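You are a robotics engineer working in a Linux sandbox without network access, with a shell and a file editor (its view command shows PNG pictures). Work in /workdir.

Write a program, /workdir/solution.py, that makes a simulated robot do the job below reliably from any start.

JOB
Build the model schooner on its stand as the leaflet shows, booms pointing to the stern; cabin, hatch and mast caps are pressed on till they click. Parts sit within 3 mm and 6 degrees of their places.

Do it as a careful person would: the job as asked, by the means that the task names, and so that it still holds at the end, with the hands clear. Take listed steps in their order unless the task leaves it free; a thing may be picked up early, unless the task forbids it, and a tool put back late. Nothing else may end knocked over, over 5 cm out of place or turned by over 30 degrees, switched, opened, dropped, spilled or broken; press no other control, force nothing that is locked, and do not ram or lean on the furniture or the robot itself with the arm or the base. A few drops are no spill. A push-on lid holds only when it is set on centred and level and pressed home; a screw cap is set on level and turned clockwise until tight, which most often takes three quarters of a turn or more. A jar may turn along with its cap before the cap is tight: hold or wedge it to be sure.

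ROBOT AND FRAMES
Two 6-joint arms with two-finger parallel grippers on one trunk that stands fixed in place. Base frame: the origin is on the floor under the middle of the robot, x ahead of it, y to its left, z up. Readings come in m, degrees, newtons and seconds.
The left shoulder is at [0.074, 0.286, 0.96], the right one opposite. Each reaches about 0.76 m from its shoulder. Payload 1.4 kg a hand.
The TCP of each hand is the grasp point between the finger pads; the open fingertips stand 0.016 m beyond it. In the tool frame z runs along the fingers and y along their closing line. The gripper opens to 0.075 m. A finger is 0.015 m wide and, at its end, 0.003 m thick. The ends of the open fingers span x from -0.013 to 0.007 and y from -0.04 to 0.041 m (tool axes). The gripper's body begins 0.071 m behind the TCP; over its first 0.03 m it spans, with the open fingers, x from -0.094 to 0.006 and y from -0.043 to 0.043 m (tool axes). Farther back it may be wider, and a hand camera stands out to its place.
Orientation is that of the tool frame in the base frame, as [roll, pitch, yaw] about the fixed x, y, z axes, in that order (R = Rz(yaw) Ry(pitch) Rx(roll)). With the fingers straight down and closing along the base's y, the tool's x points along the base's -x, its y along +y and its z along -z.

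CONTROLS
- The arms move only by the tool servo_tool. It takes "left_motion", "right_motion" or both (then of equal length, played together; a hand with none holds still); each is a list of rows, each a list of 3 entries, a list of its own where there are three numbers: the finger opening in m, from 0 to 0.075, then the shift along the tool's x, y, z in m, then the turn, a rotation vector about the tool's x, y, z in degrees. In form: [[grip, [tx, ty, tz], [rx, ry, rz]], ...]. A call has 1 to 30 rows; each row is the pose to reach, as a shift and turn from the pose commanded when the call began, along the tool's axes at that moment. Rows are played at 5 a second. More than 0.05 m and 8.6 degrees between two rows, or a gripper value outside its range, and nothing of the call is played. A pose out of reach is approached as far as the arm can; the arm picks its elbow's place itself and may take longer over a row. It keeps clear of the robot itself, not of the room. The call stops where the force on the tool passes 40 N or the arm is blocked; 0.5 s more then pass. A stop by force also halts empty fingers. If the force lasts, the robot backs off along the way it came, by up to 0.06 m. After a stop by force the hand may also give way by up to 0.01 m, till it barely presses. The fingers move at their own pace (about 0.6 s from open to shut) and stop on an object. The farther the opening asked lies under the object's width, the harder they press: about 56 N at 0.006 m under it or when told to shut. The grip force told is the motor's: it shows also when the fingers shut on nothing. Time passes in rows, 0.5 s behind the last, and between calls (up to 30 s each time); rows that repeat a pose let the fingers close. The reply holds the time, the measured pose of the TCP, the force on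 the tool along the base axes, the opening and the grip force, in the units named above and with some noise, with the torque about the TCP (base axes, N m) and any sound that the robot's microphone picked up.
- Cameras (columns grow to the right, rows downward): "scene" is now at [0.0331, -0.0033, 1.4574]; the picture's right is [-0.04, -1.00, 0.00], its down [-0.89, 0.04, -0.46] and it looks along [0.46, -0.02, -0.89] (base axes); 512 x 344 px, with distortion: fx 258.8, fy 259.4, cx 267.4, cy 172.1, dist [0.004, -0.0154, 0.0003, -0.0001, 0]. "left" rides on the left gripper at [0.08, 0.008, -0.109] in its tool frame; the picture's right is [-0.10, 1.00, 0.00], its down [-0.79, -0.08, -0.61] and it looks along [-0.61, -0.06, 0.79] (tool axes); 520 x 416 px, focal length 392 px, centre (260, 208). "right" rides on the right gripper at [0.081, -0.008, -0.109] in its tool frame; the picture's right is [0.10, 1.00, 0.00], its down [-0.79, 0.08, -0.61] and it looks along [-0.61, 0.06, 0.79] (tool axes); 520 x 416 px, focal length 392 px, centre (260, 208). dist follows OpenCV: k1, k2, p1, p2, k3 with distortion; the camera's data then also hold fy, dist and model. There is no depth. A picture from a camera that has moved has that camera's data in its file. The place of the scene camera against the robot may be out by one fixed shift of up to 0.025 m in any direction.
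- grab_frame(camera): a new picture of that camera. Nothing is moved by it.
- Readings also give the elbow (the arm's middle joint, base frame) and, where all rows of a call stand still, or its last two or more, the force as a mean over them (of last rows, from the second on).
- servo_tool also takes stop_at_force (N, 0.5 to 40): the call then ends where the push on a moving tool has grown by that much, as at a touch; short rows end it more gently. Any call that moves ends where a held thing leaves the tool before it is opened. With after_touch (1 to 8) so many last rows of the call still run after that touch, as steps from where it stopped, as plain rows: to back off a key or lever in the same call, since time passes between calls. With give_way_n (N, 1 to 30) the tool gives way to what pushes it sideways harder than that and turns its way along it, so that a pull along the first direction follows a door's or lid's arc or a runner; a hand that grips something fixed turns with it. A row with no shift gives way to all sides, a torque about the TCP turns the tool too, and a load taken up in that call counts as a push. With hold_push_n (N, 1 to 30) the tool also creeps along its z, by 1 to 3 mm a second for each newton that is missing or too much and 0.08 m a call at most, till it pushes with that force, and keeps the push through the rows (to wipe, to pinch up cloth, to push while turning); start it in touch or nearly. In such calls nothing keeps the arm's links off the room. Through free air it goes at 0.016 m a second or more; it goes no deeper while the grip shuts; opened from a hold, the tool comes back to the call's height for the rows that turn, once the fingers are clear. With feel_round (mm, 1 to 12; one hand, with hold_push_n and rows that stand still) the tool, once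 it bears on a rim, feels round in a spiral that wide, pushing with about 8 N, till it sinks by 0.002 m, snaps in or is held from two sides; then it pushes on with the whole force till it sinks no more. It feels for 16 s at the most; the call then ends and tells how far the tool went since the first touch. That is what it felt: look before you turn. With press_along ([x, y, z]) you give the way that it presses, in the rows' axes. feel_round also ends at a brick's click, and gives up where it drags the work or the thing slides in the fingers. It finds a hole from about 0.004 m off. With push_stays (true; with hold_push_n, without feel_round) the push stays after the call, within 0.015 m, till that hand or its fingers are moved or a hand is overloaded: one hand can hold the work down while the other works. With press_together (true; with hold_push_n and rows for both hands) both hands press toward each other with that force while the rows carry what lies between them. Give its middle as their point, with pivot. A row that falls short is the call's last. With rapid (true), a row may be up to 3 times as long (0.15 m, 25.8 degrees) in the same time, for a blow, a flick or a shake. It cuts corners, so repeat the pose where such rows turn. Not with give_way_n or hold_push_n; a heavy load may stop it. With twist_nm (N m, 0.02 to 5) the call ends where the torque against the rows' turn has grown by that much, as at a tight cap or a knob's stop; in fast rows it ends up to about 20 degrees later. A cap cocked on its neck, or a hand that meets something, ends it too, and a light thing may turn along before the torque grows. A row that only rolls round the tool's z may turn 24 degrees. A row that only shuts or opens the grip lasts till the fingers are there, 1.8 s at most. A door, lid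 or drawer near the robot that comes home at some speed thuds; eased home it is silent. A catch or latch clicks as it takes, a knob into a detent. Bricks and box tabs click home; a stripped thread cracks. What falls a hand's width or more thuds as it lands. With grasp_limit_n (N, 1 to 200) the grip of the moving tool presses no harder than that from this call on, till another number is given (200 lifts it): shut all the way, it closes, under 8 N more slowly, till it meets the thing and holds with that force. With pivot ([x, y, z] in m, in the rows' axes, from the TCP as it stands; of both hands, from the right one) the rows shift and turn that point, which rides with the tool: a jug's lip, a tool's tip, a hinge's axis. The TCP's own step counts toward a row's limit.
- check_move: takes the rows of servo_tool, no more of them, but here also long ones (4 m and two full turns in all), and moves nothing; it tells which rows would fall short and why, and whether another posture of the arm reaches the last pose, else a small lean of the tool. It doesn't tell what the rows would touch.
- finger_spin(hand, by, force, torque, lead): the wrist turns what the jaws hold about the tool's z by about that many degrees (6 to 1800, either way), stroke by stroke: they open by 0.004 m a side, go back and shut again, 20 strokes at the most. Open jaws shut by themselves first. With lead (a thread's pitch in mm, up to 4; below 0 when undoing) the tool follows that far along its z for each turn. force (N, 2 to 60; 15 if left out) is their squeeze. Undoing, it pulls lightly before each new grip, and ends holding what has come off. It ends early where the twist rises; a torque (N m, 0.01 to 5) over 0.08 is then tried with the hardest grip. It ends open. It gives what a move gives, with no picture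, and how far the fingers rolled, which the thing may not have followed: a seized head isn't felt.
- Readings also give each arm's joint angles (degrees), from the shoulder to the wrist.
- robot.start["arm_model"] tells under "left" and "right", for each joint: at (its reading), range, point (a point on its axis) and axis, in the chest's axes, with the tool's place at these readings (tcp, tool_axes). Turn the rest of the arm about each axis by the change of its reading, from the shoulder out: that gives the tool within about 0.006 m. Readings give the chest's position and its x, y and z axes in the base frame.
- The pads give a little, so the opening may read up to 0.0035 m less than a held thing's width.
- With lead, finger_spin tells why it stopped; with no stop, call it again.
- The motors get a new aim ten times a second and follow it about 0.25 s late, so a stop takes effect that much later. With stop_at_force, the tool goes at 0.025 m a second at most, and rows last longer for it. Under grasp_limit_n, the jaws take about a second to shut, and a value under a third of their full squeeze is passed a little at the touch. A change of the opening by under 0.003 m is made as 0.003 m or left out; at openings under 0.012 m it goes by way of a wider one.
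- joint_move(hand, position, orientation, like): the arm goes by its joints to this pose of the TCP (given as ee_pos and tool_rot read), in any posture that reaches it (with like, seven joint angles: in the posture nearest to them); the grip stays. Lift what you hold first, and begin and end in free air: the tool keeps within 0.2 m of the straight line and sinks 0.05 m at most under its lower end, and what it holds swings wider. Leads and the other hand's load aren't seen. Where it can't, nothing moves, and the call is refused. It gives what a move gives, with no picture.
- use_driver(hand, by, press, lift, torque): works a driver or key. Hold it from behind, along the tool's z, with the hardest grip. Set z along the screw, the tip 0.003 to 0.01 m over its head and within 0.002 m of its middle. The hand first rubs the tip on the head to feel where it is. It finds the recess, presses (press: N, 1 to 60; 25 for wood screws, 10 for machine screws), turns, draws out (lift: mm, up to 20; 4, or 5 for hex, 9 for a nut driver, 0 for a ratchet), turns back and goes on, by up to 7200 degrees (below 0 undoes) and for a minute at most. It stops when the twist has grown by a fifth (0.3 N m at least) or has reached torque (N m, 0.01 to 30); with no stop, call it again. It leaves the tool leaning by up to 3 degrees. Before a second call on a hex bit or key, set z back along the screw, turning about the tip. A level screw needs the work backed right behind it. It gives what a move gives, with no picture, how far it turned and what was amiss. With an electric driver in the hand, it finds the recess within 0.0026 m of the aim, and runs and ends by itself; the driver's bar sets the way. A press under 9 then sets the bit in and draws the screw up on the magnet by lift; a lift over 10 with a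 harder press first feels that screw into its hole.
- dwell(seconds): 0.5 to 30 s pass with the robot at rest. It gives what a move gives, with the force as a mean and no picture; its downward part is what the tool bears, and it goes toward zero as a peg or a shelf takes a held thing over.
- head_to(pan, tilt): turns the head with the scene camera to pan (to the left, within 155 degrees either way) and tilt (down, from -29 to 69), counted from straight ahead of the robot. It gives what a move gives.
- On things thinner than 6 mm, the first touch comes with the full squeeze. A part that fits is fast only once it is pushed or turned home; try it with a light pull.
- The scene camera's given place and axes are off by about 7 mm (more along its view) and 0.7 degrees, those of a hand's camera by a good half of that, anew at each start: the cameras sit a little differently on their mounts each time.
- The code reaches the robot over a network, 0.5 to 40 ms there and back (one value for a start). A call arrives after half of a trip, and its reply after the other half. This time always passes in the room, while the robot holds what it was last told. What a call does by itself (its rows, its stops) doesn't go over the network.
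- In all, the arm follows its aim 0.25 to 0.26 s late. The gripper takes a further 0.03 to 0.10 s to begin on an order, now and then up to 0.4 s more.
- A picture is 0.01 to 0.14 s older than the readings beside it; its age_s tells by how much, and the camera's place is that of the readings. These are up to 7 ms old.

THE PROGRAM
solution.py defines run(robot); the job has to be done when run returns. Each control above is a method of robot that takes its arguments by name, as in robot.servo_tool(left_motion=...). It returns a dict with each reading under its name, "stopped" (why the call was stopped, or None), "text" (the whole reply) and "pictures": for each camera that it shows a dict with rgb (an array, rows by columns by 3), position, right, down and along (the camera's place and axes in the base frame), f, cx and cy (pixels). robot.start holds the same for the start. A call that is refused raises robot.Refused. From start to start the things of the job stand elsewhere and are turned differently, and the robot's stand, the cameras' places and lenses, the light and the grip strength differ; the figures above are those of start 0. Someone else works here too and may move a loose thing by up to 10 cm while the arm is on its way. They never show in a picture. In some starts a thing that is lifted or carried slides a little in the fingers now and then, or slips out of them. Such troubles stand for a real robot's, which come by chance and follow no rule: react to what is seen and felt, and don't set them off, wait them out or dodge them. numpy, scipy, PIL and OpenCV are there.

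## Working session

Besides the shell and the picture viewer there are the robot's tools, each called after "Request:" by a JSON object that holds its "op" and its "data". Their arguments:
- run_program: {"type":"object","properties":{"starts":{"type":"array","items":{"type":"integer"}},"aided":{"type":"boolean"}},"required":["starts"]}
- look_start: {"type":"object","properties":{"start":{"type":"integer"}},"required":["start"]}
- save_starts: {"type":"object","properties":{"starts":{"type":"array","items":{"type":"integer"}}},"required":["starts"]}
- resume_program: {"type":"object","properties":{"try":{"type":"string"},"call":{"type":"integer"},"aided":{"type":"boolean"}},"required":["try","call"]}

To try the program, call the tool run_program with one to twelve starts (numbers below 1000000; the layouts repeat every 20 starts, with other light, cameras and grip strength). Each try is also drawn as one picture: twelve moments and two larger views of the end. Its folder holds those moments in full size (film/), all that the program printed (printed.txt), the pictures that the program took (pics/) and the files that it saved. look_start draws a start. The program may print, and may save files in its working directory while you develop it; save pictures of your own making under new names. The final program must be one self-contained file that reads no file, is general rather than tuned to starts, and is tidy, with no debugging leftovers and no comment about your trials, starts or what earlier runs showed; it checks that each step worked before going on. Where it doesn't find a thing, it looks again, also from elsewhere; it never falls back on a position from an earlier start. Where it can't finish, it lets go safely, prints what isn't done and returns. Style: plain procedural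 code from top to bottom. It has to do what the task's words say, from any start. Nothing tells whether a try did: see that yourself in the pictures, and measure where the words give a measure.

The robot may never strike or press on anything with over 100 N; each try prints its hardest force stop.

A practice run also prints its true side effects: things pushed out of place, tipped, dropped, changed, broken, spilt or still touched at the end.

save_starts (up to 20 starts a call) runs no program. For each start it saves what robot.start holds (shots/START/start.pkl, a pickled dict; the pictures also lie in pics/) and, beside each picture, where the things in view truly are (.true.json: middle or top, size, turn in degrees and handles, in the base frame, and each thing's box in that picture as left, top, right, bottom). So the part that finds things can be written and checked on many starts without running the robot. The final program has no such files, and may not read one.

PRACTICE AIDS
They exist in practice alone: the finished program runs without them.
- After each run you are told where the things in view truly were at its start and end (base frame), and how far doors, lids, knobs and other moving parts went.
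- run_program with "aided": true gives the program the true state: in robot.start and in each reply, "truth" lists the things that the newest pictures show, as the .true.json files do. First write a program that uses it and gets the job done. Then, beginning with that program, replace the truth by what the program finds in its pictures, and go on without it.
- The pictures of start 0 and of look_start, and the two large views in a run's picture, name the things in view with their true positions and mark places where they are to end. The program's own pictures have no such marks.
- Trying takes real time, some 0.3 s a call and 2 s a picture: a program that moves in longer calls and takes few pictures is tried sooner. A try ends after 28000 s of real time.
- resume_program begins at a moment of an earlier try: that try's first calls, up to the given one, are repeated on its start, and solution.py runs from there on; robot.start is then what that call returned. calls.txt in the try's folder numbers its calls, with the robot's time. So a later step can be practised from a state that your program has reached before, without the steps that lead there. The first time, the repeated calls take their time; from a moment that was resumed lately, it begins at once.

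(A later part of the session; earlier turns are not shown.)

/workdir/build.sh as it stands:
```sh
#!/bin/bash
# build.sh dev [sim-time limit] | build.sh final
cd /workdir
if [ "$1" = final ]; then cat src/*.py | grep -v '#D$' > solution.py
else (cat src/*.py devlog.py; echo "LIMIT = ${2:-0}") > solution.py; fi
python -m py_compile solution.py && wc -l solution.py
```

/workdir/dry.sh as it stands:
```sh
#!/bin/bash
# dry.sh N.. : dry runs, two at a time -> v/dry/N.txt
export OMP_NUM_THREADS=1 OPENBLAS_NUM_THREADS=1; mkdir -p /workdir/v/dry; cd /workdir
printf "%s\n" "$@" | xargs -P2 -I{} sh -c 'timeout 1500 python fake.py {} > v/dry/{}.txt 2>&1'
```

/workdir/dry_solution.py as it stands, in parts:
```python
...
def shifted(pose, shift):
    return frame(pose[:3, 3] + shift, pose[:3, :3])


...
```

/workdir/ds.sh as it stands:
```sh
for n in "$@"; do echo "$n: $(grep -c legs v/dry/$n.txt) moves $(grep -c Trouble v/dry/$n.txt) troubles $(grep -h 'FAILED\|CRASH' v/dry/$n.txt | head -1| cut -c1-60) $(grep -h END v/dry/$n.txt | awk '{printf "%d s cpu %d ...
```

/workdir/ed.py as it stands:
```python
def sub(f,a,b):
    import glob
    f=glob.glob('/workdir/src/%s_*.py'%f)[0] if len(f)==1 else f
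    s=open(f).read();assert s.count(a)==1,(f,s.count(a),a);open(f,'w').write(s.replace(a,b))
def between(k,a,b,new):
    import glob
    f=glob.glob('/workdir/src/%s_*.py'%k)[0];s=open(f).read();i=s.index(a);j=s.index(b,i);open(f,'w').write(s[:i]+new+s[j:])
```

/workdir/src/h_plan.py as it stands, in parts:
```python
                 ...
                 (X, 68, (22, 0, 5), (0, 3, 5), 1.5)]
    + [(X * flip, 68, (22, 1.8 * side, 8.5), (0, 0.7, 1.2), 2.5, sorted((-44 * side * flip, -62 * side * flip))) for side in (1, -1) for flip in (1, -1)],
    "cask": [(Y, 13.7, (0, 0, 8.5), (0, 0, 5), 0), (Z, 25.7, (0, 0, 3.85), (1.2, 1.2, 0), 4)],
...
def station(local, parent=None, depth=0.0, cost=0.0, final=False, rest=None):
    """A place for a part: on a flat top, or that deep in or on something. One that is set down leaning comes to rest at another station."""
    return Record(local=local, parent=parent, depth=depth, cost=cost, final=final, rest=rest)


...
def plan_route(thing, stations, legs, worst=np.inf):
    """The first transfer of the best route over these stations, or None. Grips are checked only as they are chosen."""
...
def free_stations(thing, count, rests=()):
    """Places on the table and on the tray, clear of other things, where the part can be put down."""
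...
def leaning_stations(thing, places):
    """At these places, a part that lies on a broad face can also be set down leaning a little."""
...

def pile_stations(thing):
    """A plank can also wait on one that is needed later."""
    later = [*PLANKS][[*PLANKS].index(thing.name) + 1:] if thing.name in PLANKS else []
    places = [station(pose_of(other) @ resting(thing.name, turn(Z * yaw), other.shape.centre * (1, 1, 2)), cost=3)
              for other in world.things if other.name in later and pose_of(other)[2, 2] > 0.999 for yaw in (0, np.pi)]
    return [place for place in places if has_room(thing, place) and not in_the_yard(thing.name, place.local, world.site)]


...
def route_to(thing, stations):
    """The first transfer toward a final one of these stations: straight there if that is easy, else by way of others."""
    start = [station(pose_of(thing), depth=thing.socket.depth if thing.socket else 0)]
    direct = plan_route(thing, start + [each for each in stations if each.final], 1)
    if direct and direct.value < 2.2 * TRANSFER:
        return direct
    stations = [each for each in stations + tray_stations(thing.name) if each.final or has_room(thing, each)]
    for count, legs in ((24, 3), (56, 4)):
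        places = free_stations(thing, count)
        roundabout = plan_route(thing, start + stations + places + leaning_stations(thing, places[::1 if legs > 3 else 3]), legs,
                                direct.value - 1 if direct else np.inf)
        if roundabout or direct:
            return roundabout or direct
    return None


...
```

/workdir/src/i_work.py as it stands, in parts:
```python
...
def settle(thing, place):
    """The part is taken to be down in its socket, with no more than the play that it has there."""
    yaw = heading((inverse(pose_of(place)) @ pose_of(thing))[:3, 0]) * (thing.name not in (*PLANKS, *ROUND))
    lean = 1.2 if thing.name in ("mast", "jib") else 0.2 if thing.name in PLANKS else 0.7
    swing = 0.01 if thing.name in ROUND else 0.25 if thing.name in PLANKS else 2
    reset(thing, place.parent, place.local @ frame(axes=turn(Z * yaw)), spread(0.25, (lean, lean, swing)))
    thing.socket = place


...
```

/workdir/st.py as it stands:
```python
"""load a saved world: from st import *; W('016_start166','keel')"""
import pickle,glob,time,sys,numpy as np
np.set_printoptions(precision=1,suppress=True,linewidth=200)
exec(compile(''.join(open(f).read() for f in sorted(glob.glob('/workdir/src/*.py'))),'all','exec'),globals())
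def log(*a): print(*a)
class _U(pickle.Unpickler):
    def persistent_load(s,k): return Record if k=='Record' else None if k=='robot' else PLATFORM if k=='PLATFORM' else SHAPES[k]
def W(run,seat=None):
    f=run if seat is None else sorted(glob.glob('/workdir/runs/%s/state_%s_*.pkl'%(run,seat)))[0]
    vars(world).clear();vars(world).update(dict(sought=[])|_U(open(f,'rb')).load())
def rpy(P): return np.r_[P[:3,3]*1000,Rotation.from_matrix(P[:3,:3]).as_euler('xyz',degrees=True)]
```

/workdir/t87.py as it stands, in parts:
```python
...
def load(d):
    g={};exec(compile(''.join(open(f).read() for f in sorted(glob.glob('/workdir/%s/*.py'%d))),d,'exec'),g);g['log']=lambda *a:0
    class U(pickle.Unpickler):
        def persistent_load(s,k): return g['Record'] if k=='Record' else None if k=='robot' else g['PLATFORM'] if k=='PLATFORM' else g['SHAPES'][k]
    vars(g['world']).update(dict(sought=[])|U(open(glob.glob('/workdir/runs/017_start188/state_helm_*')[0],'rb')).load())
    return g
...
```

```bash
cd /workdir; for d in runs/01[67]_*; do echo "$d: $(grep -h "bowsprit \(left\|right\) legs\|Trouble.*bowsprit" $d/printed.txt | awk '{if ($1=="Trouble:") printf "[T %s %s %s] ", $3,$4,$5; else {sub("lean ",""); printf "(%s L%s v%s w%s t%s z%s) ", $3,$5,$7,$9,$11,$NF}}')"; done; for n in 8 28 30; do grep -h "bowsprit" v/dry/$n.txt | cut -c1-100; done; python -c "
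import pickle
for n,T in enumerate(pickle.load(open('v/layouts.pkl','rb'))) if isinstance(pickle.load(open('v/layouts.pkl','rb')),list) else pickle.load(open('v/layouts.pkl','rb')).items(): print(n,[round(t['tilt']) for t in T if 'bowsprit' in t['name']],end=' ')"
```

```text
runs/016_start160: [T is no way] [T is no way] [T is no way] [T is no way] (right L2 v17.6 w9.9 t11 z745.7]) (left L1 v8.1 w9.9 t4 z745.7]) [T is no way] (left L1 v8.1 w9.9 t3 z745.7]) [T is no way] (left L1 v8.1 w9.9 t3 z745.7]) [T is no way] (left L1 v8.0 w9.9 t4 z745.7]) [T is no way] (left L1 v8.1 w9.9 t4 z745.7]) [T is no way] (left L1 v8.0 w9.9 t4 z745.7]) [T is no way] (left L1 v8.1 w9.9 t4 z745.7]) [T is no way] (left L1 v8.2 w9.9 t5 z745.7]) [T is no way] (left L1 v8.3 w9.9 t5 z745.7]) [T is no way] (left L1 v8.1 w9.9 t4 z745.7]) [T is no way] (left L1 v8.0 w9.9 t4 z745.7]) [T is no way] (left L1 v8.1 w9.9 t4 z745.7]) 
runs/016_start161: 
runs/016_start162: (left L1 v5.5 w10.1 t37 z837.7]) [T fingers missed the] (left L1 v6.0 w10.1 t35 z837.7]) 
runs/016_start164: (right L1 v6.6 w68.0 t9 z837.7]) 
runs/016_start165: (right L1 v4.6 w10.1 t23 z837.8]) 
runs/016_start166: 
runs/016_start170: 
runs/016_start171: [T is no way] (left L1 v7.1 w10.1 t51 z837.7]) 
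runs/016_start173: 
runs/016_start175: (right L2 v12.1 w9.5 t35 z749.1]) (left L1 v5.8 w10.1 t18 z837.6]) 
runs/016_start176: 
runs/016_start178: 
runs/017_start180: [T is no way] [T is no way] [T is no way] (right L2 v13.5 w68.0 t14 z837.3]) (right L1 v4.5 w9.5 t8 z837.5]) 
runs/017_start181: (right L1 v4.6 w9.5 t2 z837.5]) 
runs/017_start183: 
runs/017_start184: (right L1 v5.8 w68.0 t10 z838.1]) 
runs/017_start185: 
runs/017_start186: (right L1 v6.7 w9.5 t40 z837.4]) 
runs/017_start187: 
runs/017_start188: (left L3 v21.0 w10.1 t2 z749.9]) (left L2 v16.4 w68.0 t25 z748.8]) (left L1 v6.8 w9.9 t2 z837.4]) 
runs/017_start189: (right L1 v4.8 w10.1 t5 z837.8]) 
runs/017_start190: (right L2 v14.3 w68.0 t22 z837.7]) (right L1 v4.5 w9.5 t8 z837.7]) 
runs/017_start193: (right L2 v12.0 w10.1 t35 z837.4]) (right L1 v5.1 w10.1 t4 z837.4]) 
runs/017_start198: [T is no way] (right L1 v7.8 w9.5 t11 z749.9]) [T is no way] (right L4 v30.0 w10.1 t10 z773.9]) (right L3 v24.4 w68.0 t59 z772.8]) (right L2 v14.3 w68.0 t37 z837.9]) (right L1 v4.5 w9.5 t8 z837.9]) 
 468 bowsprit left legs 3  value 21.1 width 68.0 tilt 1 to [567.  -20.8 837. ]
 500 bowsprit left legs 2  value 12.7 width 68.0 tilt 43 to [352.3 422.6 749.1]
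 526 bowsprit left legs 1  value 5.7 width 10.1 tilt 32 to [566.9 -20.8 837. ]
 398 bowsprit right legs 3  value 20.4 width 68.0 tilt 1 to [479.7  29.6 837. ]
 433 bowsprit left legs 2  value 10.7 width 10.1 tilt 13 to [315.3 288.2 749.1]
 465 bowsprit left legs 1  value 5.2 width 9.5 tilt 13 to [479.7  29.6 837. ]
 508 bowsprit right legs 3  value 20.1 width 9.9 tilt 7 to [324.1  84.4 745.7]
 533 bowsprit right legs 2  value 14.1 width 68.0 tilt 9 to [ 487.4 -119.8  837. ]
 565 bowsprit right legs 1  value 4.5 width 9.5 tilt 6 to [ 487.4 -119.8  837. ]
0 [90] 1 [9] 2 [9] 3 [90] 4 [9] 5 [9] 6 [9] 7 [9] 8 [98] 9 [9] 10 [90] 11 [9] 12 [9] 13 [9] 14 [9] 15 [9] 16 [9] 17 [9] 18 [180] 19 [9] 
```

```bash
cd /workdir; export OMP_NUM_THREADS=1 OPENBLAS_NUM_THREADS=1; python - <<'EOF'
from ed import *
sub('h','(X * flip, 68, (22, 1.8 * side, 8.5), (0, 0.7, 1.2), 2.5, sorted((-44 * side * flip, -62 * side * flip)))','(X * flip, 68, (22, 1.6 * side, 6), (0, 1, 3), 2, sorted((-45 * side * flip, -64 * side * flip)))')
sub('h','''def pile_stations(''','''def raised_stations(thing, places):
    """A square peg is loose in its hole, so it can be let go a little before it is home."""
    return [station(shifted(place.local, Z * 0.003), place.parent, place.depth - 0.003, place.cost + 2, place.final, place)
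            for place in places if place.depth and not place.rest and thing.name in ("helm", "bowsprit")]


def pile_stations(''')
sub('h','''    for count, legs in ((24, 3), (56, 4)):
        places = free_stations(thing, count)
        roundabout = plan_route(thing, start + stations + places + leaning_stations(thing, places[::1 if legs > 3 else 3]), legs,
                                direct.value - 1 if direct else np.inf)
''','''    for count, legs in ((24, 3), (56, 4)):
        places = free_stations(thing, count)
        places += leaning_stations(thing, places[::1 if legs > 3 else 3]) + raised_stations(thing, stations)
        roundabout = plan_route(thing, start + stations + places, legs, direct.value - 1 if direct else np.inf)
''')
sub('h','One that is set down leaning comes to rest at another station."""','From some it comes to rest at another station."""')
sub('i','''    """The part is taken to be down in its socket, with no more than the play that it has there."""
''','''    """The part is taken to be down in its socket, with no more than the play that it has there."""
    place = place.rest or place
''')
EOF
python t90.py | grep XX
```

```text
XX
XX [ 20  24  28  32  36  40  44  48  52  56  60  64  68  72  76  80  84  88  92  96 100]
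XX all  cam up [ 20  14  18   4  16  12 216 292 270 288 304  12   6  16  14  18  16  10  12  16]
XX all  cam dn [ 32  20  18  10  16  16 280 316 308 312 324   8   8   8  14  30  12  14  18  20]
XX side cam up [ 0  0  0  0  0  0  2  2  2 12 16  0  0  0  0  4  8  4  2  2]
XX side cam dn [ 0  0  0  0  0  0  0 38 52 35 40  0  0  0  4  6  2  4 10  4]
XX rest cam up [6 6 2 0 2 0 0 0 0 0 0 0 0 0 0 0 0 0 0 0]
XX rest cam dn [ 6  4  2  2  4  4 26 19  3  0  0  0  0  0  0  0  0  0  0  0]
XX tray cam up [ 5  4  2  0  2  1 22 21  7  0  0  0  0  0  0  0  0  0  0  0]
XX tray cam dn [ 4  3  1  1  2  2 21 17 23 20  1  0  0  0  0  0  0  0  0  0]
XX seat cam up [ 2  0  0  0  0  0 22 22 24 35 37  2  0  0  0  0  0  0  0  0]
XX seat cam dn [ 13   7   3   1   5  10 142  52  12  30  34   0   2   2   3   5   2   2   0   0]
XX both 3 [3.5 3.5 3.7]
XX both 1 [3.7]
XX (np.float32(24.589119), [0, 6, 9, 9])
XX (np.float32(24.995472), [0, 6, 9, 9])
XX (np.float32(24.797731), [0, 6, 9, 9])
```

```bash
cd /workdir; export OMP_NUM_THREADS=1 OPENBLAS_NUM_THREADS=1; ./build.sh dev 0; cp solution.py dry_solution.py; (timeout 100 python again.py 017_start188 dry_solution.py > /tmp/again.txt 2>&1 &); FAST=1 timeout 570 ./dry.sh 10 3 18 38; ./ds.sh 10 3 18 38; head -40 /tmp/again.txt | cut -c1-150; head -14 runs/017_start188/printed.txt | cut -c1-150; free -m
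```

```text
3087 solution.py
10: 24 moves 1 troubles  828 s cpu 52 fitted 19
3: 25 moves 1 troubles  863 s cpu 54 fitted 19
18: 28 moves 2 troubles  966 s cpu 63 fitted 19
38: 29 moves 3 troubles  957 s cpu 64 fitted 19
   4   mount left 0.57 [-1.8  1.2  1.2]
   9   mount right 0.57 [-2.7 -0.4 -3.6]
  10   scene stand 0.88
  10   scene red plank 0.96
  10   scene blue plank 1.01
  10   scene yellow plank 0.95
  10   scene tray 0.74
  10   scene deck 0.94
  10   scene keel 0.9
  10   scene leaflet 1.01
  10   scene white plank 1.07
  10   #3 scene n0
DIVERGED 10 servo_tool grab_frame
LIMIT
END clock 36.3 pics 3 calls 10 real 35 cpu 23 fitted 0
......................................................................................................................................................
   4   mount left 0.57 [-1.8  1.2  1.2]
   9   mount right 0.57 [-2.7 -0.4 -3.6]
  10   scene stand 0.88
  10   scene red plank 0.96
  10   scene blue plank 1.01
  10   scene yellow plank 0.95
  10   scene tray 0.74
  10   scene deck 0.94
  10   scene leaflet 0.99
  10   scene white plank 1.09
  10   #3 scene n0
  36   mount left 0.74 [-0.2 -0.2  0.7]
  36   #4 lock blue p 0.82/1.16/218 s5 n4 err [ 3 -6  0]
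  42   mount left 0.75 [-0.2  0.2  0.4]
               total        used        free      shared  buff/cache   available
Mem:            3984         367        3399          13         448        3617
Swap:              0           0           0
```

```bash
cd /workdir && ./build.sh dev 4500 && wc -l solution.py src/* && ls runs 2>/dev/null | tail -5; ls; free -m; df -h /workdir | tail -1
```

```text
3087 solution.py
  3087 solution.py
   225 src/a_geom.py
   116 src/b_parts.py
    87 src/c_arm.py
   210 src/d_vision.py
   367 src/e_world.py
   342 src/f_motion.py
   268 src/g_find.py
   488 src/h_plan.py
   463 src/i_work.py
   436 src/j_main.py
  6089 total
017_start188
017_start189
017_start190
017_start193
017_start198
__pycache__
again.py
build.sh
bun2.py
bun3.py
bun4.py
bundle.py
cal1.py
cal2.py
cal3.py
cl.py
dev.py
devlog.py
diag.py
draw.py
dry.sh
dry_solution.py
ds.sh
e1.py
e2.py
e3.py
e_tmp.py
ed.py
ev2.py
exp.py
exp2.py
exp3.py
exp4.py
exp5.py
exp6.py
exp7.py
exp8.py
extra_models.py
fake.py
fake0.py
fake1.py
fitg.py
jl.py
kin.py
kin_test.py
lg.py
lib0.py
model.py
mont.py
moves.py
oracle.py
pd.py
pics
pk.py
rect.py
rep.py
replay.py
rot.py
rp.py
runs
seg.sh
sh.py
short.py
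shots
show.py
shv.py
sl.py
solution.py
src
src_v1
src_v2
src_v3
src_v4
src_v5
st.py
start0
summ.py
t1.py
t10.py
t11.py
t12.py
t13.py
t14.py
t15.py
t16.py
t17.py
t18.py
t19.py
t2.py
t20.py
t21.py
t22.py
t23.py
t24.py
t25.py
t26.py
t27.py
t28.py
t29.py
t3.py
t30.py
t31.py
t32.py
t33.py
t34.py
t35.py
t36.py
t37.py
t4.py
t40.py
t41.py
t42.py
t43.py
t44.py
t45.py
t46.py
t5.py
t50.py
t51.py
t52.py
t6.py
t60.py
t61.py
t62.py
t7.py
t70.py
t71.py
t72.py
t73.py
t74.py
t75.py
t76.py
t77.py
t78.py
t79.py
t8.py
t80.py
t81.py
t82.py
t83.py
t84.py
t85.py
t86.py
t87.py
t88.py
t89.py
t9.py
t90.py
top.py
tr.py
v
wmap.py
               total        used        free      shared  buff/cache   available
Mem:            3984         355        3411          13         448        3629
Swap:              0           0           0
/dev/vda        252G  5.5G   76G   7% /
```

Request:
{"op": "run_program", "data": {"starts": [202,211,212,214,215,216,217,219,204,207], "aided": true}}

```text
start 202: the program ran to its end; ended at 2273 s after 1134 calls; force stops 0; side effects: none; picture: runs/018_start202/film.png
truly, at the start (base frame, m): model stand middle [0.55, -0.032, 0.794], turned -76.0 degrees; black keel middle [0.318, -0.044, 0.746], turned -93.0 degrees; red hull plank middle [0.391, -0.06, 0.746], turned 78.0 degrees; white hull plank middle [0.743, 0.316, 0.746], turned -23.0 degrees; yellow hull plank middle [0.557, 0.314, 0.746], turned -94.0 degrees; blue hull plank middle [0.451, 0.319, 0.746], turned -93.0 degrees; model deck middle [0.335, 0.34, 0.745], turned -93.0 degrees; model helm middle [0.607, -0.261, 0.747], turned -97.0 degrees; model cask middle [0.454, 0.001, 0.753], turned -50.0 degrees; model cask middle [0.493, -0.475, 0.753], turned -162.0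 degrees; model bowsprit middle [0.478, -0.212, 0.746], turned -50.0 degrees; jib sail middle [0.555, -0.416, 0.815], turned -94.0 degrees; model mast middle [0.564, -0.281, 0.817], turned -94.0 degrees; model mast middle [0.561, -0.336, 0.817], turned -94.0 degrees; large gaff sail middle [0.53, -0.324, 0.817], turned -95.0 degrees; small gaff sail middle [0.491, -0.408, 0.813], turned -94.0 degrees
truly, at the end (base frame, m): model stand middle [0.483, 0.043, 0.794], turned -95.0 degrees; black keel middle [0.483, 0.048, 0.774], turned -95.0 degrees; red hull plank middle [0.483, 0.045, 0.786], turned -95.0 degrees; white hull plank middle [0.483, 0.042, 0.798], turned -94.0 degrees; yellow hull plank middle [0.483, 0.04, 0.81], turned -94.0 degrees; blue hull plank middle [0.483, 0.038, 0.822], turned -94.0 degrees; model deck middle [0.483, 0.038, 0.833], turned -94.0 degrees; model helm middle [0.492, 0.154, 0.845], turned -94.0 degrees; model cask middle [0.49, -0.029, 0.842], turned 169.0 degrees; model cask middle [0.466, -0.027, 0.842], turned -68.0 degrees; model bowsprit middle [0.474, -0.096, 0.838], turned -92.0 degrees; jib sail middle [0.475, -0.063, 0.889], turned -96.0 degrees; model mast middle [0.487, 0.078, 0.892], turned -139.0 degrees; model mast middle [0.48, 0.002, 0.891], turned -104.0 degrees; large gaff sail middle [0.492, 0.121, 0.916], turned -96.0 degrees; small gaff sail middle [0.484, 0.03, 0.913], turned -97.0 degrees
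.8  0.2 -4.9] [1.1, 0.6, 14.1]
2240   heard snap
2240   press 19 [-2.7 -2.8 -6.8] [0.2, 0.6, 18.4]
2246   #389 check cap 0.70/0.96/44 s2 mast unseen n7 bad bowspr
2246   #390 check cap 0.53/0.80/45 s3 mast unseen n9
2246   seat cap [ 0.2  0.   0.4 -0.   0.3 -0. ]
2246 FITTED fore cap
2259   #391 ship deck 0.78/1.10/144 s1 n20 err [ 1 -4  0]
2268   #392 ship deck 0.70/0.97/97 s5 n18 bad white  err [ 1 -4  0]
The schooner is built.
END clock 2273.4 pics 392 calls 1135 real 5364 cpu 450 fitted 19
.............................................................................................................................................................................................................................................................................................................................................................................................................................................................................................................................................................................................................................................................................................................................................................................................................................................................................................................................................................................................................................................................................................................................................................................................................................................................................................................................................................................................................................................................................................................................................................................................................................................................................................................................................................................................................................................................................................................................................................................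...................................................................................................

start 211: the program ran to its end; ended at 2024 s after 1037 calls; force stops 0; side effects: none; picture: runs/018_start211/film.png
truly, at the start (base frame, m): model stand middle [0.529, 0.294, 0.794], turned -163.0 degrees; black keel middle [0.268, 0.153, 0.746], turned 92.0 degrees; red hull plank middle [0.361, 0.165, 0.746], turned -92.0 degrees; white hull plank middle [0.682, 0.55, 0.746], turned 1.0 degrees; yellow hull plank middle [0.427, 0.546, 0.746], turned -85.0 degrees; blue hull plank middle [0.349, 0.485, 0.746], turned -84.0 degrees; model deck middle [0.238, 0.535, 0.745], turned -89.0 degrees; model helm middle [0.277, 0.258, 0.747], turned -34.0 degrees; model cask middle [0.655, -0.016, 0.753], turned -90.0 degrees; model bowsprit middle [0.592, -0.022, 0.746], turned 117.0 degrees; jib sail middle [0.564, -0.156, 0.815], turned -85.0 degrees; model mast middle [0.551, -0.021, 0.817], turned -85.0 degrees; model mast middle [0.556, -0.075, 0.817], turned -85.0 degrees; large gaff sail middle [0.514, -0.05, 0.817], turned -88.0 degrees; small gaff sail middle [0.499, -0.158, 0.813], turned -85.0 degrees; model cabin middle [0.387, -0.122, 0.773], turned -75.0 degrees
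truly, at the end (base frame, m): model stand middle [0.457, 0.22, 0.794], turned -94.0 degrees; black keel middle [0.457, 0.225, 0.774], turned -94.0 degrees; red hull plank middle [0.457, 0.221, 0.786], turned -94.0 degrees; white hull plank middle [0.457, 0.219, 0.798], turned -93.0 degrees; yellow hull plank middle [0.457, 0.217, 0.81], turned -93.0 degrees; blue hull plank middle [0.457, 0.215, 0.822], turned -93.0 degrees; model deck middle [0.457, 0.215, 0.833], turned -93.0 degrees; model helm middle [0.464, 0.331, 0.844], turned -95.0 degrees; model cask middle [0.441, 0.15, 0.842], turned -56.0 degrees; model cask middle [0.465, 0.149, 0.842], turned 154.0 degrees; model bowsprit middle [0.45, 0.081, 0.838], turned -91.0 degrees; jib sail middle [0.451, 0.114, 0.889], turned -94.0 degrees; model mast middle [0.459, 0.255, 0.892], turned -48.0 degrees; model mast middle [0.455, 0.177, 0.891], turned -79.0 degrees; large gaff sail middle [0.463, 0.298, 0.916], turned -95.0 degrees; small gaff sail middle [0.457, 0.205, 0.914], turned -94.0 degrees
0, 0.4, 16.6]
1994   heard snap
1994   press 23 [-1.5  0.3 -4.3] [-2.2, -0.1, 18.8]
2001   #366 check cap 0.54/0.81/49 s7 mast 0.64/0.79/12 s0 n7 bad mast
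2001   #367 check cap 0.69/1.00/42 s5 mast unseen n8
2001   seat cap [ 0.2 -0.1  0.5  0.2  0.1 -0. ]
2001 FITTED fore cap
2010   #368 ship deck 0.76/1.02/148 s3 n20 err [-5  8  0]
2019   #369 ship deck 0.66/0.91/100 s3 n19 bad blue p white  err [-5  8  0]
The schooner is built.
END clock 2024.0 pics 369 calls 1038 real 5237 cpu 397 fitted 19
................................................................................................................................................................................................................................................................................................................................................................................................................................................................................................................................................................................................................................................................................................................................................................................................................................................................................................................................................................................................................................................................................................................................................................................................................................................................................................................................................................................................................................................................................................................................................................................................................................................................................................................................................................................................................................................................................................................................................................................................................................................................................

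start 212: the program ran to its end; ended at 1983 s after 1039 calls; force stops 0; side effects: none; picture: runs/018_start212/film.png
truly, at the start (base frame, m): model stand middle [0.574, 0.119, 0.794], turned -47.0 degrees; black keel middle [0.291, 0.109, 0.746], turned -87.0 degrees; red hull plank middle [0.369, -0.006, 0.746], turned -87.0 degrees; yellow hull plank middle [0.499, 0.414, 0.746], turned 88.0 degrees; blue hull plank middle [0.413, 0.316, 0.746], turned -89.0 degrees; model deck middle [0.321, 0.426, 0.745], turned 87.0 degrees; model helm middle [0.49, -0.131, 0.747], turned -42.0 degrees; model cask middle [0.484, -0.489, 0.753], turned 70.0 degrees; model cask middle [0.377, -0.087, 0.765], turned 30.0 degrees; model bowsprit middle [0.461, -0.048, 0.746], turned 139.0 degrees; jib sail middle [0.579, -0.393, 0.815], turned -89.0 degrees; model mast middle [0.578, -0.257, 0.817], turned -89.0 degrees; model mast middle [0.579, -0.312, 0.817], turned -89.0 degrees; large gaff sail middle [0.537, -0.286, 0.817], turned -100.0 degrees; small gaff sail middle [0.515, -0.39, 0.813], turned -89.0 degrees; model cabin middle [0.33, -0.208, 0.757], turned -7.0 degrees
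truly, at the end (base frame, m): model stand middle [0.476, 0.082, 0.794], turned -104.0 degrees; black keel middle [0.477, 0.087, 0.774], turned -104.0 degrees; red hull plank middle [0.477, 0.083, 0.786], turned -104.0 degrees; white hull plank middle [0.476, 0.081, 0.798], turned -104.0 degrees; yellow hull plank middle [0.475, 0.079, 0.81], turned -103.0 degrees; blue hull plank middle [0.475, 0.077, 0.822], turned -104.0 degrees; model deck middle [0.475, 0.076, 0.833], turned -103.0 degrees; model helm middle [0.501, 0.189, 0.844], turned -103.0 degrees; model cask middle [0.448, 0.015, 0.842], turned 162.0 degrees; model cask middle [0.472, 0.009, 0.842], turned 136.0 degrees; model bowsprit middle [0.445, -0.055, 0.838], turned -99.0 degrees; jib sail middle [0.451, -0.023, 0.889], turned -104.0 degrees; model mast middle [0.484, 0.113, 0.891], turned 28.0 degrees; model mast middle [0.467, 0.039, 0.891], turned -93.0 degrees; large gaff sail middle [0.493, 0.154, 0.918], turned -102.0 degrees; small gaff sail middle [0.473, 0.065, 0.914], turned -103.0 degrees
58 [ 0.1 -0.   0.   0.4  0.9  0. ]
1966   #357 check cap 0.56/0.80/50 s1 mast 0.93/0.96/13 s1 n7 bad mast
1966   slipped large gaff None 0.6 0.79 [0.  0.  0.  0.4 0.1 1.5]
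1966   #358 check cap 0.67/0.93/44 s3 mast unseen n10
1966   seat cap [-0.1 -0.1  0.4 -0.1 -0.1  0. ]
1966 FITTED fore cap
1970   #359 ship deck 0.79/1.00/144 s1 n18 err [ 0 -2  0]
1978   #360 ship deck 0.74/0.94/137 s2 n20 err [ 0 -2  0]
The schooner is built.
END clock 1982.9 pics 360 calls 1040 real 5122 cpu 341 fitted 19
................................................................................................................................................................................................................................................................................................................................................................................................................................................................................................................................................................................................................................................................................................................................................................................................................................................................................................................................................................................................................................................................................................................................................................................................................................................................................................................................................................................................................................................................................................................................................................................................................................................................................................................................................................................................................................................................................................................................................................................................................................................................................

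start 214: the program ran to its end; ended at 1867 s after 941 calls; force stops 0; side effects: none; picture: runs/018_start214/film.png
truly, at the start (base frame, m): model stand middle [0.54, 0.117, 0.794], turned 25.0 degrees; black keel middle [0.238, -0.056, 0.746], turned 79.0 degrees; red hull plank middle [0.335, -0.006, 0.746], turned -93.0 degrees; white hull plank middle [0.614, 0.344, 0.746], turned -68.0 degrees; yellow hull plank middle [0.443, 0.397, 0.746], turned -92.0 degrees; blue hull plank middle [0.35, 0.322, 0.746], turned -93.0 degrees; model deck middle [0.265, 0.327, 0.745], turned -96.0 degrees; model helm middle [0.307, -0.161, 0.747], turned 28.0 degrees; model cask middle [0.272, -0.422, 0.747], turned 148.0 degrees; model cask middle [0.615, -0.125, 0.753], turned -165.0 degrees; model bowsprit middle [0.566, -0.083, 0.746], turned 96.0 degrees; jib sail middle [0.491, -0.362, 0.815], turned -93.0 degrees; model mast middle [0.498, -0.226, 0.817], turned -93.0 degrees; large gaff sail middle [0.45, -0.25, 0.817], turned -72.0 degrees; small gaff sail middle [0.427, -0.355, 0.813], turned -93.0 degrees; model cabin middle [0.32, -0.274, 0.773], turned -128.0 degrees
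truly, at the end (base frame, m): model stand middle [0.413, 0.038, 0.794], turned -91.0 degrees; black keel middle [0.413, 0.043, 0.774], turned -91.0 degrees; red hull plank middle [0.413, 0.039, 0.786], turned -91.0 degrees; white hull plank middle [0.413, 0.036, 0.798], turned -91.0 degrees; yellow hull plank middle [0.414, 0.034, 0.81], turned -90.0 degrees; blue hull plank middle [0.413, 0.033, 0.822], turned -91.0 degrees; model deck middle [0.414, 0.032, 0.833], turned -91.0 degrees; model helm middle [0.415, 0.149, 0.844], turned -92.0 degrees; model cask middle [0.401, -0.033, 0.842], turned -6.0 degrees; model cask middle [0.425, -0.033, 0.842], turned 147.0 degrees; model bowsprit middle [0.413, -0.101, 0.838], turned -90.0 degrees; jib sail middle [0.413, -0.069, 0.889], turned -90.0 degrees; model mast middle [0.414, 0.073, 0.892], turned -136.0 degrees; model mast middle [0.414, -0.004, 0.892], turned -155.0 degrees; large gaff sail middle [0.414, 0.117, 0.916], turned -89.0 degrees; small gaff sail middle [0.415, 0.024, 0.913], turned -92.0 degrees
d jib err [ 0  1 -1]
1841   #338 check large  0.46/0.74/197 s2 mast 0.86/1.10/22 s3 n15 err [ 0 -1  0]
1846   #339 check large  0.68/0.99/184 s2 mast 0.83/1.03/16 s1 n8 err [ 0 -1  0]
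1846   seat large gaff [ 0.2  0.1  0.1 -0.3  0.3  1.1] true [-0.4 -0.9  0.2] yaw 1 tilt 4
1846 FITTED large gaff
1851   #340 ship deck 0.73/1.03/142 s2 n20 err [ 1 -2  0]
1861   #341 ship deck 0.81/1.12/91 s0 n19 err [ 1 -2  0]
The schooner is built.
END clock 1866.8 pics 341 calls 942 real 4752 cpu 348 fitted 19
................................................................................................................................................................................................................................................................................................................................................................................................................................................................................................................................................................................................................................................................................................................................................................................................................................................................................................................................................................................................................................................................................................................................................................................................................................................................................................................................................................................................................................................................................................................................................................................................................................................................................................................................................................................................................................................................................................................................................................................................................................................................................

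start 215: the program ran to its end; ended at 3210 s after 1650 calls; force stops 0; side effects: none; picture: runs/018_start215/film.png
truly, at the start (base frame, m): model stand middle [0.569, 0.091, 0.794], turned -50.0 degrees; black keel middle [0.267, 0.123, 0.746], turned -79.0 degrees; red hull plank middle [0.385, 0.04, 0.746], turned -101.0 degrees; white hull plank middle [0.634, 0.382, 0.746], turned -94.0 degrees; yellow hull plank middle [0.513, 0.359, 0.746], turned -84.0 degrees; blue hull plank middle [0.378, 0.395, 0.746], turned -90.0 degrees; model deck middle [0.29, 0.41, 0.745], turned -93.0 degrees; model helm middle [0.38, 0.025, 0.759], turned 90.0 degrees; model cask middle [0.54, -0.075, 0.753], turned 65.0 degrees; model cask middle [0.242, -0.3, 0.753], turned 176.0 degrees; model bowsprit middle [0.632, -0.136, 0.746], turned 60.0 degrees; jib sail middle [0.538, -0.315, 0.815], turned -91.0 degrees; model mast middle [0.54, -0.179, 0.817], turned -91.0 degrees; model mast middle [0.539, -0.234, 0.817], turned -91.0 degrees; large gaff sail middle [0.501, -0.203, 0.817], turned -95.0 degrees; small gaff sail middle [0.473, -0.311, 0.813], turned -91.0 degrees
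truly, at the end (base frame, m): model stand middle [0.411, 0.135, 0.794], turned -164.0 degrees; model deck middle [0.406, 0.133, 0.833], turned -164.0 degrees; model helm middle [0.518, 0.165, 0.844], turned -164.0 degrees; model cask middle [0.346, 0.104, 0.842], turned -47.0 degrees; model cask middle [0.34, 0.127, 0.842], turned 151.0 degrees; model bowsprit middle [0.277, 0.097, 0.838], turned -164.0 degrees; jib sail middle [0.308, 0.106, 0.889], turned -164.0 degrees; model mast middle [0.445, 0.144, 0.892], turned -59.0 degrees; model mast middle [0.371, 0.123, 0.892], turned -119.0 degrees; large gaff sail middle [0.487, 0.154, 0.916], turned -166.0 degrees; small gaff sail middle [0.399, 0.13, 0.913], turned -166.0 degrees; model cabin middle [0.475, 0.153, 0.848], turned -164.0 degrees; cargo hatch middle [0.406, 0.133, 0.845], turned -165.0 degrees; mast cap middle [0.45, 0.145, 0.966], turned -61.0 degrees; mast cap middle [0.377, 0.124, 0.966], turned 110.0 degrees
  #587 ship deck 0.72/0.95/121 s2 n18 bad blue p cask err [1 9 0]
3194   slipped large gaff None 0.55 0.9 [-0.  -0.1  0.6 -2.2  1.3  1. ]
3194   #588 check large  0.63/0.90/220 s2 mast 0.78/1.02/26 s0 n11 bad blue p yellow err [ 1 10  0]
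3201   #589 check large  0.65/0.97/205 s1 mast 0.72/0.80/34 s0 n8 err [ 1 10 -1]
3201   seat large gaff [ 0.1 -0.1 -0.1 -0.2  0.2 -2.1] true [ 1.6  8.2 -0.8] yaw -2 tilt 4
The schooner is built.
END clock 3210.0 pics 589 calls 1651 real 11333 cpu 673 fitted 19
................................................................................................................................................................................................................................................................................................................................................................................................................................................................................................................................................................................................................................................................................................................................................................................................................................................................................................................................................................................................................................................................................................................................................................................................................................................................................................................................................................................................................................................................................................................................................................................................................................................................................................................................................................................................................................................................................................................................................................................................................................................................................

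start 216: the program ran to its end; ended at 2546 s after 1273 calls; force stops 0; side effects: none; picture: runs/018_start216/film.png
truly, at the start (base frame, m): model stand middle [0.5, 0.105, 0.794], turned 82.0 degrees; black keel middle [0.321, 0.092, 0.746], turned -91.0 degrees; red hull plank middle [0.392, 0.007, 0.746], turned -83.0 degrees; white hull plank middle [0.619, 0.39, 0.746], turned -132.0 degrees; yellow hull plank middle [0.469, 0.401, 0.746], turned -88.0 degrees; blue hull plank middle [0.394, 0.348, 0.746], turned -89.0 degrees; model deck middle [0.28, 0.385, 0.745], turned -85.0 degrees; model helm middle [0.611, -0.118, 0.747], turned 166.0 degrees; model cask middle [0.386, -0.45, 0.747], turned 65.0 degrees; model cask middle [0.584, -0.044, 0.753], turned -9.0 degrees; model bowsprit middle [0.674, -0.275, 0.746], turned -4.0 degrees; jib sail middle [0.557, -0.338, 0.815], turned -89.0 degrees; model mast middle [0.555, -0.203, 0.817], turned -89.0 degrees; model mast middle [0.556, -0.258, 0.817], turned -89.0 degrees; large gaff sail middle [0.514, -0.235, 0.817], turned -95.0 degrees; small gaff sail middle [0.492, -0.336, 0.813], turned -89.0 degrees
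truly, at the end (base frame, m): model stand middle [0.472, 0.07, 0.794], turned -86.0 degrees; black keel middle [0.471, 0.075, 0.774], turned -86.0 degrees; red hull plank middle [0.472, 0.071, 0.786], turned -86.0 degrees; white hull plank middle [0.472, 0.068, 0.798], turned -86.0 degrees; yellow hull plank middle [0.472, 0.066, 0.81], turned -86.0 degrees; blue hull plank middle [0.472, 0.064, 0.822], turned -86.0 degrees; model deck middle [0.472, 0.064, 0.833], turned -86.0 degrees; model helm middle [0.464, 0.18, 0.844], turned -87.0 degrees; model cask middle [0.465, -0.002, 0.842], turned 65.0 degrees; model cask middle [0.489, -0.001, 0.842], turned -59.0 degrees; model bowsprit middle [0.481, -0.069, 0.838], turned -86.0 degrees; jib sail middle [0.479, -0.037, 0.889], turned -86.0 degrees; model mast middle [0.469, 0.104, 0.892], turned -11.0 degrees; model mast middle [0.475, 0.027, 0.891], turned -150.0 degrees; large gaff sail middle [0.467, 0.148, 0.916], turned -87.0 degrees; small gaff sail middle [0.473, 0.055, 0.913], turned -86.0 degrees
0.5]
2520   #430 check large  0.55/0.84/107 s2 mast 0.75/0.78/22 s1 n10 err [4 0 0]
2528   #431 check large  0.62/0.91/219 s4 mast 0.87/1.15/39 s1 n13 err [4 0 0]
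2528   seat large gaff [ 0.1  0.   0.2 -0.2 -0.  -0.5] true [4.4 0.3 0.1] yaw -1 tilt 5
2528 FITTED large gaff
2533   #432 ship deck 0.72/1.02/154 s2 n18 bad white  err [ 4 -1  0]
2538   #433 ship deck 0.76/1.03/98 s2 n18 bad white  err [ 4 -1  0]
The schooner is built.
END clock 2546.1 pics 433 calls 1274 real 5879 cpu 429 fitted 19
................................................................................................................................................................................................................................................................................................................................................................................................................................................................................................................................................................................................................................................................................................................................................................................................................................................................................................................................................................................................................................................................................................................................................................................................................................................................................................................................................................................................................................................................................................................................................................................................................................................................................................................................................................................................................................................................................................................................................................................................................................................................................

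start 217: the program ran to its end; ended at 1627 s after 831 calls; force stops 0; side effects: ms mast1 is still touched; picture: runs/018_start217/film.png
truly, at the start (base frame, m): model stand middle [0.559, 0.114, 0.794], turned 109.0 degrees; black keel middle [0.308, 0.035, 0.746], turned -84.0 degrees; red hull plank middle [0.424, -0.013, 0.746], turned -87.0 degrees; yellow hull plank middle [0.509, 0.428, 0.746], turned 98.0 degrees; blue hull plank middle [0.408, 0.323, 0.746], turned -88.0 degrees; model deck middle [0.327, 0.345, 0.745], turned -89.0 degrees; model helm middle [0.538, -0.108, 0.747], turned -122.0 degrees; model cask middle [0.345, -0.508, 0.747], turned -1.0 degrees; model cask middle [0.364, -0.124, 0.753], turned -44.0 degrees; model bowsprit middle [0.493, -0.483, 0.746], turned -174.0 degrees; jib sail middle [0.596, -0.38, 0.815], turned -88.0 degrees; model mast middle [0.591, -0.244, 0.817], turned -88.0 degrees; model mast middle [0.593, -0.299, 0.817], turned -88.0 degrees; large gaff sail middle [0.506, -0.276, 0.817], turned -89.0 degrees; small gaff sail middle [0.532, -0.379, 0.813], turned -88.0 degrees; model cabin middle [0.296, -0.271, 0.757], turned 96.0 degrees
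truly, at the end (base frame, m): model stand middle [0.431, 0.038, 0.794], turned -91.0 degrees; black keel middle [0.431, 0.044, 0.774], turned -91.0 degrees; red hull plank middle [0.431, 0.039, 0.786], turned -91.0 degrees; white hull plank middle [0.431, 0.037, 0.798], turned -91.0 degrees; yellow hull plank middle [0.431, 0.035, 0.81], turned -91.0 degrees; blue hull plank middle [0.431, 0.033, 0.822], turned -91.0 degrees; model deck middle [0.43, 0.032, 0.833], turned -91.0 degrees; model helm middle [0.431, 0.148, 0.844], turned -91.0 degrees; model cask middle [0.418, -0.034, 0.842], turned -56.0 degrees; model cask middle [0.442, -0.034, 0.842], turned -47.0 degrees; model bowsprit middle [0.43, -0.102, 0.838], turned -90.0 degrees; jib sail middle [0.596, -0.38, 0.815], turned -88.0 degrees; model mast middle [0.431, 0.068, 0.891], turned -89.0 degrees; model mast middle [0.593, -0.299, 0.852], turned -88.0 degrees; large gaff sail middle [0.506, -0.276, 0.817], turned -89.0 degrees; small gaff sail middle [0.532, -0.379, 0.813], turned -88.0 degrees
e mast down
1627 TROUBLE 
Trouble: there is no place to put the mast down
1627 TROUBLE 
Trouble: there is no place to put the mast down
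1627 TROUBLE 
Trouble: there is no place to put the mast down
1627 TROUBLE 
Trouble: there is no place to put the mast down
1627 TROUBLE 
Trouble: there is no place to put the mast down
1627 TROUBLE 
The hands couldn't be cleared.
Not done: foremast, large gaff, small gaff, jib, main cap, fore cap
END clock 1627.2 pics 281 calls 832 real 4130 cpu 617 fitted 13
................................................................................................................................................................................................................................................................................................................................................................................................................................................................................................................................................................................................................................................................................................................................................................................................................................................................................................................................................................................................................................................................................................................................................................................................................................................................................................................................................................................................................................................................................................................................................................................................................................................................................................................................................................................................................................................................................................................................................................................................................................................................................

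start 219: the program ran to its end; ended at 1755 s after 919 calls; force stops 0; side effects: none; picture: runs/018_start219/film.png
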